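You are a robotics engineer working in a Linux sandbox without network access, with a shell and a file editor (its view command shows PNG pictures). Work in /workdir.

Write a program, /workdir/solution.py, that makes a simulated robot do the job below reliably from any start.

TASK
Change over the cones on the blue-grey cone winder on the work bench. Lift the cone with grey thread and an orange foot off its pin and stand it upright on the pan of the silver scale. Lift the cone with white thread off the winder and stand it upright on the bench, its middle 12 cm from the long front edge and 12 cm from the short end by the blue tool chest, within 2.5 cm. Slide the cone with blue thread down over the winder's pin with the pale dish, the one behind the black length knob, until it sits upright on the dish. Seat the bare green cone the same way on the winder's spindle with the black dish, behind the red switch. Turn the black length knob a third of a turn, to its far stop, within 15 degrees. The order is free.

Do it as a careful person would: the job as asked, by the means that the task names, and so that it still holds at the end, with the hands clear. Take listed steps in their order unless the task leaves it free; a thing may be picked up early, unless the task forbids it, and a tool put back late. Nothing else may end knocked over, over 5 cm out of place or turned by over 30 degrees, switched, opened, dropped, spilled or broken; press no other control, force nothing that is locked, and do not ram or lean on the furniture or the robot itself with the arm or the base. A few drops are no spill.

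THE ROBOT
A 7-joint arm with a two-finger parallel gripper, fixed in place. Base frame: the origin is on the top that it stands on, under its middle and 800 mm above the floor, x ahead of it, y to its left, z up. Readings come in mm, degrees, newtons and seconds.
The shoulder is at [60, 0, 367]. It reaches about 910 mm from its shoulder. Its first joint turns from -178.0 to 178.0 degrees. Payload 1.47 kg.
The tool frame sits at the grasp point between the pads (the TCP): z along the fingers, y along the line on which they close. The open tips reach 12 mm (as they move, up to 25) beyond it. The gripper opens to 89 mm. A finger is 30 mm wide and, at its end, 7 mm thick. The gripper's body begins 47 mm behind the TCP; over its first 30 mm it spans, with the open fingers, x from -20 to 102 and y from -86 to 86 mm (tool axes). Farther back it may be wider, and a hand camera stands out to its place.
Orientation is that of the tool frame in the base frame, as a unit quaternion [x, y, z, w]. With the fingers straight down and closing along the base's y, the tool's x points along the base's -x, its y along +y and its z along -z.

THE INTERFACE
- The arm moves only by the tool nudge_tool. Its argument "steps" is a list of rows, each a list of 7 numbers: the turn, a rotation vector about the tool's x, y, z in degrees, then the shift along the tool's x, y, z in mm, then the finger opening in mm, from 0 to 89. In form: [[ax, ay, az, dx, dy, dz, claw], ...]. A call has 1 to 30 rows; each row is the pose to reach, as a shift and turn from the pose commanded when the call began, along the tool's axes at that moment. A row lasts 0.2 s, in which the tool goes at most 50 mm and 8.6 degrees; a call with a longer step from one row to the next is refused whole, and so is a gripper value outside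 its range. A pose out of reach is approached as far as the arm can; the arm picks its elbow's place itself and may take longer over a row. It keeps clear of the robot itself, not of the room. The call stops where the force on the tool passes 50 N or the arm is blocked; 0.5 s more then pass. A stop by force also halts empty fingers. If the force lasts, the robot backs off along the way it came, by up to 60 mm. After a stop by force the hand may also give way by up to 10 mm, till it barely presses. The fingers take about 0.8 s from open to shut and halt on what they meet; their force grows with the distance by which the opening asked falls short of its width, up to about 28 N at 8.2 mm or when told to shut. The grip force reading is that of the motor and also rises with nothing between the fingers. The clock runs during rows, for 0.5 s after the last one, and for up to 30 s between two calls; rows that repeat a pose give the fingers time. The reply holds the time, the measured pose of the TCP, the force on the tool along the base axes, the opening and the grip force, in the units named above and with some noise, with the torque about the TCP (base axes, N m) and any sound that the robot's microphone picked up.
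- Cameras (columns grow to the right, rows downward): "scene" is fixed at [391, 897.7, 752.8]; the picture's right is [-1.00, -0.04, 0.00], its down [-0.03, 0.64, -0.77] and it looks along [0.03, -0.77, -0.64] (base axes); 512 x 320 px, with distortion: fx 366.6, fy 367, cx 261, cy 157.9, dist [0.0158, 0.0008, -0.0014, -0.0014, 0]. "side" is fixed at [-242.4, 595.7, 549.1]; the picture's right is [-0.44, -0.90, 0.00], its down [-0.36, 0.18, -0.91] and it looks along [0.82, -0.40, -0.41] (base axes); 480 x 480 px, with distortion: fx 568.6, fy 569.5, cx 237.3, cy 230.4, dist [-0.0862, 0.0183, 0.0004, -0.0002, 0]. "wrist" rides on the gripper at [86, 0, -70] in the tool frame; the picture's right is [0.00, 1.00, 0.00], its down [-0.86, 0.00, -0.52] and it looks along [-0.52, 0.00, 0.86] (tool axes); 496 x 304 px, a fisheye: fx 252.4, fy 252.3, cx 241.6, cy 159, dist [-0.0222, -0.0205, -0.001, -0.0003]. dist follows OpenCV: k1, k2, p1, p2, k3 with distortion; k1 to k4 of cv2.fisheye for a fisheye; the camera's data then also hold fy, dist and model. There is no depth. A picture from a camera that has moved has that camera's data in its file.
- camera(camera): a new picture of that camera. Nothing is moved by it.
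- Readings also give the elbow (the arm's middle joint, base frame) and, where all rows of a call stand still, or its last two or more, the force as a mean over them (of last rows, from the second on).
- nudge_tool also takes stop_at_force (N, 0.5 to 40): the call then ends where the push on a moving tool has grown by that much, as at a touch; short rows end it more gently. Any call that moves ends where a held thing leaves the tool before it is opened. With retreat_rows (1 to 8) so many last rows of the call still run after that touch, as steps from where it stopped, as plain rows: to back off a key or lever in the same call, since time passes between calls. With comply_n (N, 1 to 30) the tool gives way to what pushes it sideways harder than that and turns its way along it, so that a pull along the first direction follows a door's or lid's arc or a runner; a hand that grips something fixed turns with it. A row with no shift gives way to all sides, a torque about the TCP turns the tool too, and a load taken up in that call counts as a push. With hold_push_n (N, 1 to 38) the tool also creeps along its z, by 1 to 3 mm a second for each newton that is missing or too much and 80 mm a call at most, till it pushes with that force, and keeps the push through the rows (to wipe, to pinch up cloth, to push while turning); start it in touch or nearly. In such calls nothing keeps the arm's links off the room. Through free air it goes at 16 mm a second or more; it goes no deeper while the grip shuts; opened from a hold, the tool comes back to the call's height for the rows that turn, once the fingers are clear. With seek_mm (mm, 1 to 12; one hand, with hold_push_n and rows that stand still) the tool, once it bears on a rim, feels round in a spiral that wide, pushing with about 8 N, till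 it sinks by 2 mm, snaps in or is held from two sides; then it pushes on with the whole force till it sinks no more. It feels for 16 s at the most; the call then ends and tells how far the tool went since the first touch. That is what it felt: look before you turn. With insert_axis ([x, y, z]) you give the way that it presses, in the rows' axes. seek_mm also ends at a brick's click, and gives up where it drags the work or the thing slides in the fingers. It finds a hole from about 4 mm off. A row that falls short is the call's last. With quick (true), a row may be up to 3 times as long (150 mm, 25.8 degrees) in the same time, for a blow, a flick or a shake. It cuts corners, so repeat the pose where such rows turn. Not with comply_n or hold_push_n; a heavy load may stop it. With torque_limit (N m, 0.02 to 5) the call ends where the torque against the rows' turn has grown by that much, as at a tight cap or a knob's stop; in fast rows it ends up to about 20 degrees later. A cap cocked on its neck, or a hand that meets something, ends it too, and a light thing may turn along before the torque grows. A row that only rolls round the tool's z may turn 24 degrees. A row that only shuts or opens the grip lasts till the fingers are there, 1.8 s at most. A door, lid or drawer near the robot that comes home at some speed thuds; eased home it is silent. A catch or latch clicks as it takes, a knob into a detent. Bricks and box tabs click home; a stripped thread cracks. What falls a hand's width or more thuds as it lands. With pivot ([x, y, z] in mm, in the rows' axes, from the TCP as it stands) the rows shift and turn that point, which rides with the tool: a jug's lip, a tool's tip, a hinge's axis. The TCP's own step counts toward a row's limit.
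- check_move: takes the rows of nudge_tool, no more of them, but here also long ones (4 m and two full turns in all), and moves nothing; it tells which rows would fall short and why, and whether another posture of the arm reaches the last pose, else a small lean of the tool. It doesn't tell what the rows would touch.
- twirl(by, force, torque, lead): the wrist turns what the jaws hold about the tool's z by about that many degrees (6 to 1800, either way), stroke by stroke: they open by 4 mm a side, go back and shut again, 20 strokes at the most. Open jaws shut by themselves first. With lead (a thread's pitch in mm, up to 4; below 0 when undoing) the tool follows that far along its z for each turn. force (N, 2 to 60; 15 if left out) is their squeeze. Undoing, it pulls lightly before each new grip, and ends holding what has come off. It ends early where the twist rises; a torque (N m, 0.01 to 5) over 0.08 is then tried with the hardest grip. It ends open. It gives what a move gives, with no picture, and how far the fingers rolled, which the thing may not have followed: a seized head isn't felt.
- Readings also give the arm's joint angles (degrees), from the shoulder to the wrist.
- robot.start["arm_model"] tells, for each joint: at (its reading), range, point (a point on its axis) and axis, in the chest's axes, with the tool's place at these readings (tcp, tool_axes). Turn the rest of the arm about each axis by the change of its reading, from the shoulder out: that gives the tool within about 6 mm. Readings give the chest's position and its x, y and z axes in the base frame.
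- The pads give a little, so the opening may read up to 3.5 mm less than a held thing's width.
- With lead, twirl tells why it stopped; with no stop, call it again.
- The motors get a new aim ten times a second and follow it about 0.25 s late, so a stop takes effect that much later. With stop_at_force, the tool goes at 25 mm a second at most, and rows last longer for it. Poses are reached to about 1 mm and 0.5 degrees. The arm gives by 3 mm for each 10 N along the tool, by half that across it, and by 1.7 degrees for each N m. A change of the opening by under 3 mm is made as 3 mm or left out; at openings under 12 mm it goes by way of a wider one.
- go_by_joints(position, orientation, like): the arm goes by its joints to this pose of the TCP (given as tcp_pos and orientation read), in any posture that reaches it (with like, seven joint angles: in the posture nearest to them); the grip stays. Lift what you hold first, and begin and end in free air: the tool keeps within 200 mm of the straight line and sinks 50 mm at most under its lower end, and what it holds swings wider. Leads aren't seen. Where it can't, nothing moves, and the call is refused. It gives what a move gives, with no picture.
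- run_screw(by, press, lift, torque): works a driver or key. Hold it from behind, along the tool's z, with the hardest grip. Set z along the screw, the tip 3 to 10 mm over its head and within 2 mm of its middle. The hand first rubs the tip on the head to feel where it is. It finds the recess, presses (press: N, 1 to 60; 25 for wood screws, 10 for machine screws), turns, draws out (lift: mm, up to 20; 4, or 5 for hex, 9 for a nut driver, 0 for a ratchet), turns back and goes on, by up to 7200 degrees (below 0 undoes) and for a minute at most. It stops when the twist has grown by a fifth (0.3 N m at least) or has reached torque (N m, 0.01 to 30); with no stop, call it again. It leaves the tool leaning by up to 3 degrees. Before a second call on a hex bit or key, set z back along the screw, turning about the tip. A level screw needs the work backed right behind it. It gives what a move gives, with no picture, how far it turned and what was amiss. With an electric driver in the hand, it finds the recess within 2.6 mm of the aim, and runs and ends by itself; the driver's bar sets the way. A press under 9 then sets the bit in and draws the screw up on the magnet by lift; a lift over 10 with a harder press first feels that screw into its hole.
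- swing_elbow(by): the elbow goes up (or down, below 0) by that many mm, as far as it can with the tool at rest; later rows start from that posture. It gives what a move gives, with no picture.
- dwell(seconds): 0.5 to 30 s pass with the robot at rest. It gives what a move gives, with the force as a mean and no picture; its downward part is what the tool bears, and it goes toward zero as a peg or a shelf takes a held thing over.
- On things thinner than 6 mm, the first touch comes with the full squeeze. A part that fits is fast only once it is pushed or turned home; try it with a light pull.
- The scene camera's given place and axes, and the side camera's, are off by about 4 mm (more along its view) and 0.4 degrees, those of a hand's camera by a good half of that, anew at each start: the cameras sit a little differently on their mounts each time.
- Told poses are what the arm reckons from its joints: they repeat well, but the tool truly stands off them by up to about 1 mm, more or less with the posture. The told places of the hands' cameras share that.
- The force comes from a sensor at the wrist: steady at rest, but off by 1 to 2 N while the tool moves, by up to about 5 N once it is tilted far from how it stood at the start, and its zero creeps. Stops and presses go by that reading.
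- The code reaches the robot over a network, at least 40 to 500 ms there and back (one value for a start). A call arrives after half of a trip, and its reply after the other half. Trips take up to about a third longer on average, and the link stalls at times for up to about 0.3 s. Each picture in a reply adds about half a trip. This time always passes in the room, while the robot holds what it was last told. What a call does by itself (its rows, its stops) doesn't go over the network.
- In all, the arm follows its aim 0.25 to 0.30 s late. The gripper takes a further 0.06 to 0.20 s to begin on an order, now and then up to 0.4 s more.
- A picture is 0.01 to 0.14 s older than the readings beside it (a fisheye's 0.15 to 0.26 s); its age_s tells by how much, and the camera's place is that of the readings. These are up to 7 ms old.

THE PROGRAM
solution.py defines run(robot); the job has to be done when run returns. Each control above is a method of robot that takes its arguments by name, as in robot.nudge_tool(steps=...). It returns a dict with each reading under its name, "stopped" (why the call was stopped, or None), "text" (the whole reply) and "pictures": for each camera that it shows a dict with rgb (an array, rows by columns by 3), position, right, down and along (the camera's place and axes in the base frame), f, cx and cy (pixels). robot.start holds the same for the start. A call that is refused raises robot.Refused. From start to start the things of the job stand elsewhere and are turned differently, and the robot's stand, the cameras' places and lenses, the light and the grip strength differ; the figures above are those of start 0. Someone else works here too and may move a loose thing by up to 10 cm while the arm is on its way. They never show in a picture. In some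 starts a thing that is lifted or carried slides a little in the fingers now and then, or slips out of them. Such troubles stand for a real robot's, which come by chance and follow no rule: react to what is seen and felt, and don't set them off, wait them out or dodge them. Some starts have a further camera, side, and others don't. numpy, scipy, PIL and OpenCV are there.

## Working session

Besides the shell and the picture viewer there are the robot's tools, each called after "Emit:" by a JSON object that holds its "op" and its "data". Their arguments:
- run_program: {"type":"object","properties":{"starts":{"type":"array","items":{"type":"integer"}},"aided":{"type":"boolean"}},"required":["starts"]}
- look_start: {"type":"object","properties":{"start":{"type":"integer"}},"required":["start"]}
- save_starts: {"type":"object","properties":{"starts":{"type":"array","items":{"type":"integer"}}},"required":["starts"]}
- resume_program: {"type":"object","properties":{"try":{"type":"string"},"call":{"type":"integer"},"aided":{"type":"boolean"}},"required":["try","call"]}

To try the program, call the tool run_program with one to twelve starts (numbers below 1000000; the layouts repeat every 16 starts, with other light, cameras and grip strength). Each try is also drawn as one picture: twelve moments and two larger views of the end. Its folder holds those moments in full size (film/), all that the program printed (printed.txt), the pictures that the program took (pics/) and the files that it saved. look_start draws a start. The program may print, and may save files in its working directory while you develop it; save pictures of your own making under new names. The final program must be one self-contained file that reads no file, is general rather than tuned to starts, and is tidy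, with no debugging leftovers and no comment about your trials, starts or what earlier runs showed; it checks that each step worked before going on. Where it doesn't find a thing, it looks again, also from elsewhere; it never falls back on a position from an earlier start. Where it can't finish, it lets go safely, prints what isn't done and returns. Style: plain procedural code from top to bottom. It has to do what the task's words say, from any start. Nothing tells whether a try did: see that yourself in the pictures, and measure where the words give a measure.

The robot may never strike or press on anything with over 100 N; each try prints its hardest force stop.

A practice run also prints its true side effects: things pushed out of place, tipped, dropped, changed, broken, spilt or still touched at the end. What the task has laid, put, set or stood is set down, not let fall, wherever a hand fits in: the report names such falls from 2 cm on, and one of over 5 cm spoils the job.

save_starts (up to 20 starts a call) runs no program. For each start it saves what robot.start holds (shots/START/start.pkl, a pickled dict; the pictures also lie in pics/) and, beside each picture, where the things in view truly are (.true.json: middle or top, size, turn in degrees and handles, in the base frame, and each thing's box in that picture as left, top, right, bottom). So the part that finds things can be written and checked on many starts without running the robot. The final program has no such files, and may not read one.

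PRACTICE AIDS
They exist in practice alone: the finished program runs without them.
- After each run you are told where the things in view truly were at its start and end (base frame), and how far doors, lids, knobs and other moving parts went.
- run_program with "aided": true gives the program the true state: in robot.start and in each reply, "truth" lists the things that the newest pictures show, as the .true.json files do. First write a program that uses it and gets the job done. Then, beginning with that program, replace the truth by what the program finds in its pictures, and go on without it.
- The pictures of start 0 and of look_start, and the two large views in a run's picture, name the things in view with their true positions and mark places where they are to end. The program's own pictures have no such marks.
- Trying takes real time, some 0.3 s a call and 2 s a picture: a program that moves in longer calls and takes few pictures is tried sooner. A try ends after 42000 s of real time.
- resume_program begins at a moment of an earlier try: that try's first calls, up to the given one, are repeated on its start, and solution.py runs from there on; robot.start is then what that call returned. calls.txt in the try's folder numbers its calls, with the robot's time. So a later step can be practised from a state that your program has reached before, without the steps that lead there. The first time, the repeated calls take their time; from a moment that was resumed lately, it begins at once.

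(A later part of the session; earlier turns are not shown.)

```bash
cd /workdir && sed -n 1,330p src/d_task.py
```

```text
# ---------------------------------------------------------------- looking round

def view_pose(x, y, z, yaw):
    return on_winder(x, y, z), tool_axes(state["winder"][2] + yaw, 90)


def look_from(poses):
    """Pictures from those of these poses to which the hand gets."""
    pics = []
    for pose in poses:
        try:
            travel(*pose)
            pics.append(look())
        except Trouble as trouble:
            print(f"A view is left out: {trouble}.")
    return pics


def find_winder():
    """Find and measure the winder. Returns the pictures taken over the bench."""
    pics = [prepare(raw, camera) for camera, raw in state["robot"].start["pictures"].items()]
    for azimuth in (30, -20, 80, -70, 130, -120, None):
        state["winder"], state["mount"] = spot_winder(pics), np.zeros(6)
        if state["winder"] is not None and usual_posture(*view_pose(*MAIN_VIEWS[0])) is not None:
            swing_over(*view_pose(*MAIN_VIEWS[0]))
            pics = look_from([view_pose(*view) for view in MAIN_VIEWS])
            state["winder"] = spot_winder(pics[1:])
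            if state["winder"] is not None and measure_winder(pics):
                return pics
        if azimuth is not None:
            swing_over(spin(azimuth) @ [400, 0, 0], tool_axes(azimuth - 40, 90))
            pics = [look("scene"), look()]
    state["winder"] = None
    raise Trouble("the winder was not found")


def update_cones(pics, kinds):
    """Note where these pictures show the cones; those that they don't show count as lost."""
    for kind in kinds:
        pose = find_cone(pics, kind, on_winder(0, -200, 0), 600)
        if pose is None:
            state["unsure"].add(kind)
        else:
            state["cones"][kind] = pose
            state["unsure"].discard(kind)


def survey():
    """Find the winder, the scale, the bench's corner and the cones, from more places if need be."""
    pics = find_winder()
    edges = [None, None]
    for view in SPARE_VIEWS + [None]:
        if state["scale"] is None:
            state["scale"] = find_scale(pics)
        for i, (outward, span) in enumerate((((0, -1, 0), (-320, 50)), ((-1, 0, 0), (200, 520)))):
            edges[i] = edges[i] or next(filter(None, (find_bench_edge(pic, outward, span) for pic in pics)), None)
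        update_cones(pics, [kind for kind in COLOURS if kind in state["unsure"]])
        if view is None or (state["scale"] is not None and all(edges) and not state["unsure"]):
            break
        pics = pics[-1:] + look_from([view_pose(*view)])
    state["edges"] = [edge for edge in edges if edge]


def views_of(place):
    """Two poses, side by side, from which the hand's camera looks down on a place."""
    out = level(from_shoulder(place))
    spots = [aloft(place - 190 * out + side * np.cross(UP, out)) - 70 * UP for side in (-70, 110)]
    return [(spot, tool_axes(heading(from_shoulder(spot)) - 30, 90)) for spot in spots]


def search(kind):
    """Look for a cone, first where it was last and then all over the bench."""
    poses = views_of(state["cones"][kind][0]) if kind in state["cones"] else []
    pics = []
    for pose in poses + [view_pose(*view) for view in MAIN_VIEWS + SPARE_VIEWS]:
        pics += look_from([pose])
        if len(pics) > 1:
            update_cones(pics[-2:], [kind])
            if kind in state["unsure"]:
                update_cones([look("scene")], [kind])
            if kind not in state["unsure"]:
                return
    raise Trouble(f"the {kind} cone was not found")


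def distance_moved(kind, pose):
    foot, axis = state["cones"][kind]
    return np.linalg.norm(pose[0] - foot + 85 * (pose[1] - axis))


def cone_shift(kind, pics):
    """Find a cone anew near its last place. Returns how far its middle is from there.

    From one side a standing cone can look like a lying one, so a cone that seems to have fallen counts as lost.
    """
    foot, axis = state["cones"][kind]
    pose = find_cone(pics, kind, foot, 170)
    if pose is None or (is_lying(pose[1]) and not is_lying(axis)):
        state["unsure"].add(kind)
        raise Trouble(f"the {kind} cone is not where it was")
    shift = distance_moved(kind, pose)
    state["cones"][kind] = pose
    return shift


def look_at_cone(kind):
    """Look till the cone is seen at rest. Returns the picture and whether it had been moved."""
    moved = False
    for count in range(8):
        pic = look()
        shift = cone_shift(kind, [pic])
        moved = moved or shift > 15
        if count and shift < 5:
            break
    return pic, moved


def glance_round(kinds):
    """See from the fixed camera whether any of these cones has been set elsewhere."""
    pic = look("scene")
    for kind in kinds:
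        foot, axis = state["cones"][kind]
        if not threaded_on(foot, axis):
            pose = find_cone([pic], kind, foot, 170)
            if pose is not None and not is_lying(pose[1]) and distance_moved(kind, pose) > 30:
                state["cones"][kind] = pose
                state["unsure"].add(kind)


def measure_held():
    """See how the cone sits in the fingers now. One that has slid far is no longer held firmly."""
    held, p, R = state["held"], state["p"], state["R"]
    pic = without_cones(look(), state["cones"])
    old_foot, old_axis = held_pose(p, R)
    for slide in (0, 20, 40):
        foot, axis, match = fit_cone([pic], held["kind"], old_foot - slide * old_axis, old_axis, R.T, [R[:, 1]])
        if match > 0.7:
            grip = old_foot + (p - old_foot) @ old_axis * old_axis
            x, _, z = (axis + unit(grip - foot)) @ R
            pitch = np.degrees(np.arctan2(-z, -x))
            held["foot"] = (foot - p) @ R * [1, 0, 1]
            held["firm"] = (p - foot) @ axis < held["height"] + 38 and 16 < pitch < held["pitch"] + 20
            if abs(pitch - held["pitch"]) > 3:
                held["pitch"] = max(pitch, 22)
            break
    else:
        held["foot"], held["firm"] = -CONE_HEIGHT * old_axis @ R, False
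    if not held["firm"]:
        raise Trouble(f"the {held['kind']} cone has slid in the fingers")


# ---------------------------------------------------------------- where things belong

def goal(kind):
    """Where the cone's foot is to stand; None if that place has not been found."""
    if kind == "grey":
        return None if state["scale"] is None else placed(state["scale"], PAN)
    if kind == "white":
        if len(state["edges"]) < 2:
            return None
        normals, distances = [np.array(part) for part in zip(*state["edges"])]
        return np.r_[np.linalg.solve(normals[:, :2], distances - EDGE_DISTANCE), 0.0]
    return on_winder(*(SPINDLE if kind == "green" else PIN))


def is_done(step):
    """Whether the step's cone, or the knob, was last seen as the job wants it."""
    if step == "knob":
        return abs(state["knob"] - KNOB_TRAVEL) < TOLERANCE[step]
    if step in state["unsure"] or step not in state["cones"] or goal(step) is None:
        return False
    foot, axis = state["cones"][step]
    return (flat_distance(foot, goal(step)) < TOLERANCE[step] and abs(foot[2] - goal(step)[2]) < 8
            and angle_between(axis, UP) < 6)


def in_the_way(step):
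    """The cones that take up the place where this step's cone is to go."""
    if step == "knob":
        return []
    room = cone_balls(step, goal(step), UP)
    return [kind for kind, pose in state["cones"].items()
            if kind != step and ball_gap(room, cone_balls(kind, *pose)) < 12]


def threaded_on(foot, axis):
    """The seat, PIN or SPINDLE, whose shaft runs into this cone's foot; or None."""
    for seat, top in ((PIN, PIN_TOP), (SPINDLE, SPINDLE_TOP)):
        if flat_distance(foot, on_winder(*seat)) < 30 and foot[2] < top - 3 and not is_lying(axis):
            return seat
    return None


def free_spots(axis):
    """Places on the open bench for the foot of the held cone, with its axis this way, the best first."""
    kind, balls = state["held"]["kind"], obstacles()
    rated = []
    for spot in placed(state["winder"], [(x, y, 0) for x in range(-240, 101, 20) for y in range(-460, -239, 20)]):
        foot = spot - 80 * level(axis) + FOOT_RADIUS * UP if is_lying(axis) else spot
        gap = ball_gap(cone_balls(kind, foot, axis), balls)
        margin = 130 if is_lying(axis) else 75
        if gap > 20 and all(normal @ spot < distance - margin for normal, distance in state["edges"]):
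            stretch = max(0, abs(flat_distance(spot, state["shoulder"]) - 560) - 50)
            rated.append((0.05 * flat_distance(spot, state["p"]) + 0.5 * stretch - min(gap, 70), foot))
    return [foot for _, foot in sorted(rated, key=lambda item: item[0])]


# ---------------------------------------------------------------- taking and setting down

def is_side_grip(pitch):
    return abs(pitch - 90) > 30


def way_back(R):
    """The shift that draws the open hand off a cone."""
    return 15 * UP - 85 * level(R[:, 2]) if R[2, 2] > -0.7 else -80 * R[:, 2]


def yaw_choices(place):
    """Headings for the hand at a place, each with a penalty for being awkward."""
    if flat_distance(place, on_winder(*PIN)) < 30:
        return [(state["winder"][2] + yaw, 0.3 * rank) for rank, yaw in enumerate(PIN_YAWS)]
    azimuth = heading(from_shoulder(place))
    return [(azimuth - turn, 0.08 * abs(turn - 38)) for turn in range(13, 120, 5)]


def best_pose(choices, balls):
    """Of choices (p, R, opening, penalty, ...) for the hand round a cone, the roomiest that the arm reaches."""
    rated = []
    for choice in choices:
        p, R, opening, penalty = choice[:4]
        gap = min(hand_gap(p + t * way_back(R), R, opening, balls) for t in (0, 0.15, 0.35, 0.6, 1))
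        cramped = max(0, 340 - flat_distance(p - WRIST_LENGTH * R[:, 2], state["shoulder"]))
        if gap > -3:
            rated.append((min(gap, 25) - penalty - 0.2 * cramped - 0.4 * in_clutter(p + way_back(R)), choice))
    for _, choice in sorted(rated, key=lambda item: -item[0]):
        p, R = choice[:2]
        joints = usual_posture(p, R)
        if joints is not None and arm_gap(joints, balls) > 3 and usual_posture(p + way_back(R), R) is not None:
            return choice
    return None


def choose_grasp(kind):
    """How to take the cone as it now rests: (p, R, opening, penalty, pitch)."""
    foot, axis = state["cones"][kind]
    if is_lying(axis):
        grips = [(heading(axis) + 180 * (pitch > 90) + roll, pitch, height, 14, 0.15 * abs(roll) + penalty)
                 for pitch, height, penalty in LYING_GRIPS for roll in (0, -15, 15, -30, 30)]
    else:
        top = [(90, 128, 22 if kind in ("white", "blue") else -12)]
        side = [(35 if RADIUS[kind] < 24 else 28, height, 0.05 * abs(height - 90)) for height in (90, 80, 100)]
        ways = {PIN: side, SPINDLE: top, None: top + side}[threaded_on(foot, axis)]
        grips = [(yaw, pitch, height, 0, penalty + awkward)
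                 for yaw, awkward in yaw_choices(foot) for pitch, height, penalty in ways]
    choices = []
    for yaw, pitch, height, short, penalty in grips:
        R = turn_onto(UP, axis) @ tool_axes(yaw, pitch)
        choices += [(foot + height * axis - short * R[:, 2], R, 2 * RADIUS[kind] + spare, penalty + tight, pitch)
                    for spare, tight in ((26, 0), (15, 3.5))]
    choice = best_pose(choices, obstacles(kind))
    if choice is None:
        raise Trouble(f"there is no room to take the {kind} cone")
    return choice


def viewing_pose(kind, grasp):
    """A pose well off a cone, on the way to this grasp, from which the hand's camera shows all of it."""
    foot, axis = state["cones"][kind]
    if is_side_grip(grasp[4]) and not is_lying(axis):
        yaw = tool_yaw(grasp[1])
        return foot + spin(yaw) @ [-100, 0, 230], tool_axes(yaw, 65)
    middle = foot + 80 * axis
    turns = [(overhead(middle, yaw), awkward) for yaw, awkward in yaw_choices(middle)]
    choice = best_pose([(middle - R @ [-back, 0, 190], R, state["claw"], awkward + 0.05 * back)
                        for R, awkward in turns for back in (60, 120)], obstacles())
    if choice is None:
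        raise Trouble(f"there is no room to look at the {kind} cone")
    return choice[:2]


def approach(kind):
    """Bring the open hand up to a cone, following it if it has been moved. Returns the grasp."""
    for _ in range(4):
        grasp = choose_grasp(kind)
        state["claw"] = grasp[2]
        travel(*viewing_pose(kind, grasp))
        far, moved = look_at_cone(kind)
        if not moved and not is_lying(state["cones"][kind][1]):
            p, R, state["claw"], _, _ = choose_grasp(kind)
            travel(p + way_back(R), R)
            near, moved = look_at_cone(kind)
            if not moved:
                cone_shift(kind, [far, near])
        if not moved:
            return choose_grasp(kind)
    raise Trouble(f"the {kind} cone does not keep still")


def take(kind):
    """Close the fingers on a cone where it rests."""
    p, R, state["claw"], _, pitch = approach(kind)
    travel(p + way_back(R), R)
    foot, axis = state["cones"][kind]
    move([(p, R)], step=10, stop_at_force=8)
    glance_round(set(state["cones"]) - state["unsure"] - {kind})
    state["unsure"].add(kind)
    if np.linalg.norm(state["p"] - p) > 7:
        raise Trouble(f"the hand met something on its way to the {kind} cone")
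    if not is_lying(axis):
        pic = without_cones(look(), set(state["cones"]) - state["unsure"])
        seen, _, match = fit_cone([pic], kind, foot, axis, np.eye(3)[:2])
        if match < 0.4 or flat_distance(seen, foot) > 12:
            raise Trouble(f"the {kind} cone is not between the fingers")
    set_fingers(0)
    if abs(state["width"] - 2 * RADIUS[kind]) > 9:
        raise Trouble(f"the fingers missed the {kind} cone")
    state["held"] = {"kind": kind, "pitch": pitch, "foot": (foot - state["p"]) @ state["R"] * [1, 0, 1],
                     "height": (p - foot) @ axis, "firm": not is_lying(axis)}
    state["unsure"].discard(kind)
    del state["cones"][kind]


def holding_pose(foot, yaw, lean=0):
    """The tool's pose that puts the held cone's foot at a place, its top leaning back toward the hand."""
    R = tool_axes(yaw, np.clip(state["held"]["pitch"] - lean, 3, 177))
    return foot - R @ state["held"]["foot"], R
```

```bash
cd /workdir && sed -n 331,620p src/d_task.py
```

```text
def pin_pose(yaw, back, height, lean):
    return holding_pose(on_winder(*PIN) + spin(yaw) @ [-back, 0, height], yaw, lean)


def way_out():
    """The roomiest short path up, and aside if need be, for a cone that has just been taken off a level top."""
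    p, R, balls = state["p"], state["R"], obstacles()
    shifts = [np.zeros(3)] + [spin(yaw) @ [60, 0, 0] for yaw in range(0, 360, 15)]
    paths = [[(p + z * UP + share * shift, R) for z, share in zip(heights, (0, 0.15, 0.5, 1))]
             for shift in shifts for heights in ((8, 18, 28, 38), (4, 5, 12, 38))]

    def cost(path):
        squeeze = max(2 - min(pose_gap(*pose, balls) for pose in poses_along(path, 6, 6)), 0)
        return sum(route_cost(*pose, balls) for pose in path) + 0.1 * flat_distance(path[-1][0], p) + 20 * squeeze

    return next((path for path in sorted(paths, key=cost) if usual_posture(*path[-1]) is not None), paths[0])


def lift_clear():
    """Lift the held cone off its shaft, or up and away from what stands round it."""
    p, R = state["p"], state["R"]
    seat = threaded_on(*held_pose(p, R))
    if seat == PIN:
        yaw = tool_yaw(R)
        for way in (PIN_WAY[:1], PIN_WAY[1:3]):
            go([pin_pose(yaw, *point) for point in way], step=6, stop_at_force=10)
            measure_held()
        go([pin_pose(yaw, *PIN_WAY[3])], step=15)
    elif seat == SPINDLE:
        go([(p + 15 * UP, R)], step=8, stop_at_force=10)
        go([(p + 140 * UP, R)], step=18)
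    else:
        go(way_out(), step=8, stop_at_force=10)
    if state["held"]["firm"]:
        measure_held()


def choose_yaw(spot):
    """The heading for the hand to set the held cone down on a spot; None if there is no room."""
    held = state["held"]
    flip = 180 * (held["pitch"] > 120)
    choice = best_pose([(*holding_pose(spot, yaw + flip), 2 * RADIUS[held["kind"]] + 20, awkward, yaw + flip)
                        for yaw, awkward in yaw_choices(spot)], obstacles())
    return choice and choice[4]


def lower_onto(spot, yaw):
    """Lower the held cone from over a spot till it is felt and seen to stand there."""
    for force in (4, 7, 10):
        p, R = holding_pose(spot, yaw)
        free = state["p"][2] < p[2] + 28 or move([(p + 25 * UP, R)], step=5, stop_at_force=force + 2)
        if free:
            below = np.r_[p[:2], min(p[2], state["p"][2]) - 12]
            free = move([(below, R)], step=2, stop_at_force=force)
        measure_held()
        height = held_pose(state["p"], state["R"])[0][2] - spot[2]
        if not free and height < 10:
            return
    if height > 20:
        lift_clear()
    raise Trouble(f"the {state['held']['kind']} cone would not go down onto its place")


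def release():
    """Open the fingers, draw back and see how the cone stands."""
    kind = state["held"]["kind"]
    state["cones"][kind] = held_pose(state["p"], state["R"])
    state["held"] = None
    state["unsure"].add(kind)
    set_fingers(2 * RADIUS[kind] + 20)
    go([(state["p"] + way_back(state["R"]), state["R"])], step=15)
    cone_shift(kind, [look()])
    state["unsure"].discard(kind)


def put(spot):
    """Stand the held cone on a spot, over the shaft if there is one."""
    yaw = choose_yaw(spot)
    if yaw is None:
        raise Trouble(f"there is no room for the hand at the {state['held']['kind']} cone's place")
    seat = threaded_on(spot, UP)
    if seat == PIN:
        travel(*pin_pose(yaw, *PIN_WAY[3]))
        measure_held()
        go([pin_pose(yaw, *point) for point in (PIN_WAY[3], PIN_WAY[2])], step=12)
        measure_held()
        go([pin_pose(yaw, *point) for point in (PIN_WAY[1], PIN_WAY[0])], step=6, stop_at_force=10)
    else:
        over = spot + (SPINDLE_TOP - SPINDLE[2] if seat else 0) * UP
        travel(*holding_pose(over + 35 * UP, yaw))
        measure_held()
        go([holding_pose(over + 22 * UP, yaw)], step=6, stop_at_force=6)
    lower_onto(spot, yaw)
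    release()


def set_down():
    """Lower the held cone where it is till it is felt to touch, and let go of it."""
    p, R = state["p"], state["R"]
    foot, axis = held_pose(p, R)
    lowest = min(support_height(foot) + (20 if is_lying(axis) else state["held"]["height"] - 20), p[2] - 10)
    move([(np.r_[p[:2], lowest], R)], step=4, stop_at_force=5)
    release()


def lay_down():
    """Lay a cone that is held lying on a free part of the bench, where it is easier to take."""
    axis = held_pose(state["p"], state["R"])[1]
    choices = []
    for turn in range(-90, 91, 30):
        R = spin(turn) @ state["R"]
        choices += [(foot - R @ state["held"]["foot"], R, state["width"] + 20, 0.05 * abs(turn) + rank)
                    for rank, foot in enumerate(free_spots(spin(turn) @ axis)[:12:2])]
    choice = best_pose(choices, obstacles())
    if choice is None:
        raise Trouble("there is no free place on the bench")
    travel(choice[0] + 35 * UP, choice[1])
    set_down()


def upending_pose(spot, yaw):
    """The pose over a spot from which a cone that is held lying can be swung upright."""
    spot = spot - 50 * level(from_shoulder(spot))
    balls, R = obstacles(), tool_axes(yaw, 90)
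    z = next((z for z in range(150, 300, 30) if pose_gap(spot + z * UP, R, balls) > 25), 300)
    return spot + z * UP, R


def park():
    """Stand the held cone on a free part of the bench; if its grip does not allow that, lay it there."""
    lying = is_lying(held_pose(state["p"], state["R"])[1])
    for spot in free_spots(UP)[::3] if -15 < state["held"]["pitch"] < 195 else []:
        yaw = choose_yaw(spot)
        if yaw is not None:
            if lying:
                travel(*upending_pose(spot, yaw))
            travel(*holding_pose(spot + 35 * UP, yaw))
            return set_down()
    if not lying:
        raise Trouble("there is no free place on the bench")
    lay_down()


def move_cone(kind):
    """Take a cone to its place; or, if it can't go there as it is held, stand it on the open bench."""
    take(kind)
    lift_clear()
    from_side = is_side_grip(state["held"]["pitch"])
    if state["held"]["firm"] and {"blue": from_side, "green": not from_side}.get(kind, True) and not in_the_way(kind):
        put(goal(kind))
    else:
        park()


# ---------------------------------------------------------------- the length knob

def knob_pose(angle, height):
    """The tool at a height over its grip on the knob's wing, when the knob is turned by this angle."""
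    knob = on_winder(*KNOB, 96)
    R = overhead(knob, state["winder"][2] + 90 - angle)
    return knob - (20 + height) * R[:, 2], R


def look_at_knob(angle):
    """Read the knob from above, with the hand turned by this angle; from other heights if need be."""
    for height in (70, 100, 50):
        go([knob_pose(angle, height)])
        reading = read_knob(look())
        if reading is not None:
            state["knob"] = reading
            return reading
    raise Trouble("the length knob could not be read")


def turn_knob():
    """Take the knob's wing loosely and turn it clockwise till its stop is felt."""
    state["claw"] = 30.0
    p, R = knob_pose(0, 70)
    clear = p + spin(state["winder"][2]) @ [40, -40, 130]
    travel(clear, R)
    angle = look_at_knob(0)
    if not is_done("knob"):
        if not -15 < angle < KNOB_TRAVEL:
            raise Trouble("the length knob points outside its scale")
        go([knob_pose(angle, 70)])
        go([knob_pose(angle, 0)], step=10, stop_at_force=8)
        set_fingers(0)
        if not 5 < state["width"] < 16:
            raise Trouble("the fingers missed the length knob")
        set_fingers(state["width"] + 3.5)
        move([knob_pose(a, 0) for a in np.linspace(angle, KNOB_TRAVEL + 25, 4)[1:]], turn=5.3, torque_limit=0.3)
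        set_fingers(30)
        go([(p, state["R"])], step=15)
        look_at_knob(KNOB_TRAVEL)
        go([knob_pose(KNOB_TRAVEL / 2, 100)])
    go([(clear, R)])


# ---------------------------------------------------------------- the job

def let_go():
    """Set down what is held, on the bench unless it is caught on a shaft, and draw the hand back."""
    if state["held"] and not threaded_on(*held_pose(state["p"], state["R"])):
        try:
            park()
        except Trouble as trouble:
            print(f"Trouble in setting the cone aside: {trouble}.")
    if state["held"]:
        set_down()
    elif state["winder"] is not None and pose_gap(state["p"], state["R"], obstacles()) < 16:
        if state["claw"] == 0 and state["width"] > 5:
            set_fingers(min(state["width"] + 18, 89))
        move([(state["p"] + way_back(state["R"]), state["R"])], step=10, stop_at_force=15)


def do_step(step):
    if step == "knob":
        turn_knob()
    elif step in state["unsure"]:
        search(step)
    else:
        move_cone(step)


def next_step(tries):
    """The first open step whose place is free; else one whose cone is in another's way; else None.

    A lost cone is looked for at once. A fallen one, and one that keeps giving trouble, wait till the bench is clearer.
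    """
    steps = [step for step in ORDER
             if not is_done(step) and tries[step] < MOST_TRIES and (step == "knob" or goal(step) is not None)]
    fallen = [kind for kind, (_, axis) in state["cones"].items() if is_lying(axis)]
    steps.sort(key=lambda step: (tries[step] // 4, step not in state["unsure"], step == "knob", step in fallen))
    blocking = [kind for step in steps for kind in in_the_way(step)]
    ready = [step for step in steps if step in state["unsure"] or not in_the_way(step)]
    return next(iter(ready + [step for step in steps if step in blocking]), None)


def attempt(action, *arguments):
    """Do one step; if it goes wrong, say why and get the hand free again."""
    try:
        action(*arguments)
        return
    except Trouble as trouble:
        print(f"Trouble: {trouble}.")
    for _ in range(2):
        try:
            let_go()
            return
        except Trouble as trouble:
            print(f"Trouble in letting go: {trouble}.")


def inspect():
    """Look over the bench again to see that every cone still stands where it was put."""
    pics = look_from([view_pose(*view) for view in reversed(MAIN_VIEWS)])
    scale = find_scale(pics)
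    if scale is not None:
        state["scale"] = scale
    update_cones(pics, COLOURS)


def run(robot):
    """Survey the bench, work through the open steps, and look again till all are seen to be done."""
    start = robot.start
    chest = np.array(start["chest position"], float)
    state.update(robot=robot, arm=start["arm_model"], chest=chest, shoulder=chest + start["arm_model"]["point"][1],
                 claw=89.0, held=None, mount=np.zeros(6), winder=None, scale=None, edges=[], knob=0.0,
                 cones={}, unsure=set(COLOURS), not_reached=[])
    note(start)
    attempt(survey)
    if state["winder"] is None:
        print("Not done: the whole job.")
        return
    tries = dict.fromkeys(ORDER, 0)
    while next_step(tries):
        while step := next_step(tries):
            tries[step] += 1
            attempt(do_step, step)
        attempt(inspect)
    left = ["length knob" if step == "knob" else f"{step} cone" for step in ORDER if not is_done(step)]
    print(f"Not done: {', '.join(left)}." if left else "The cones are changed over and the length knob is at its stop.")
```

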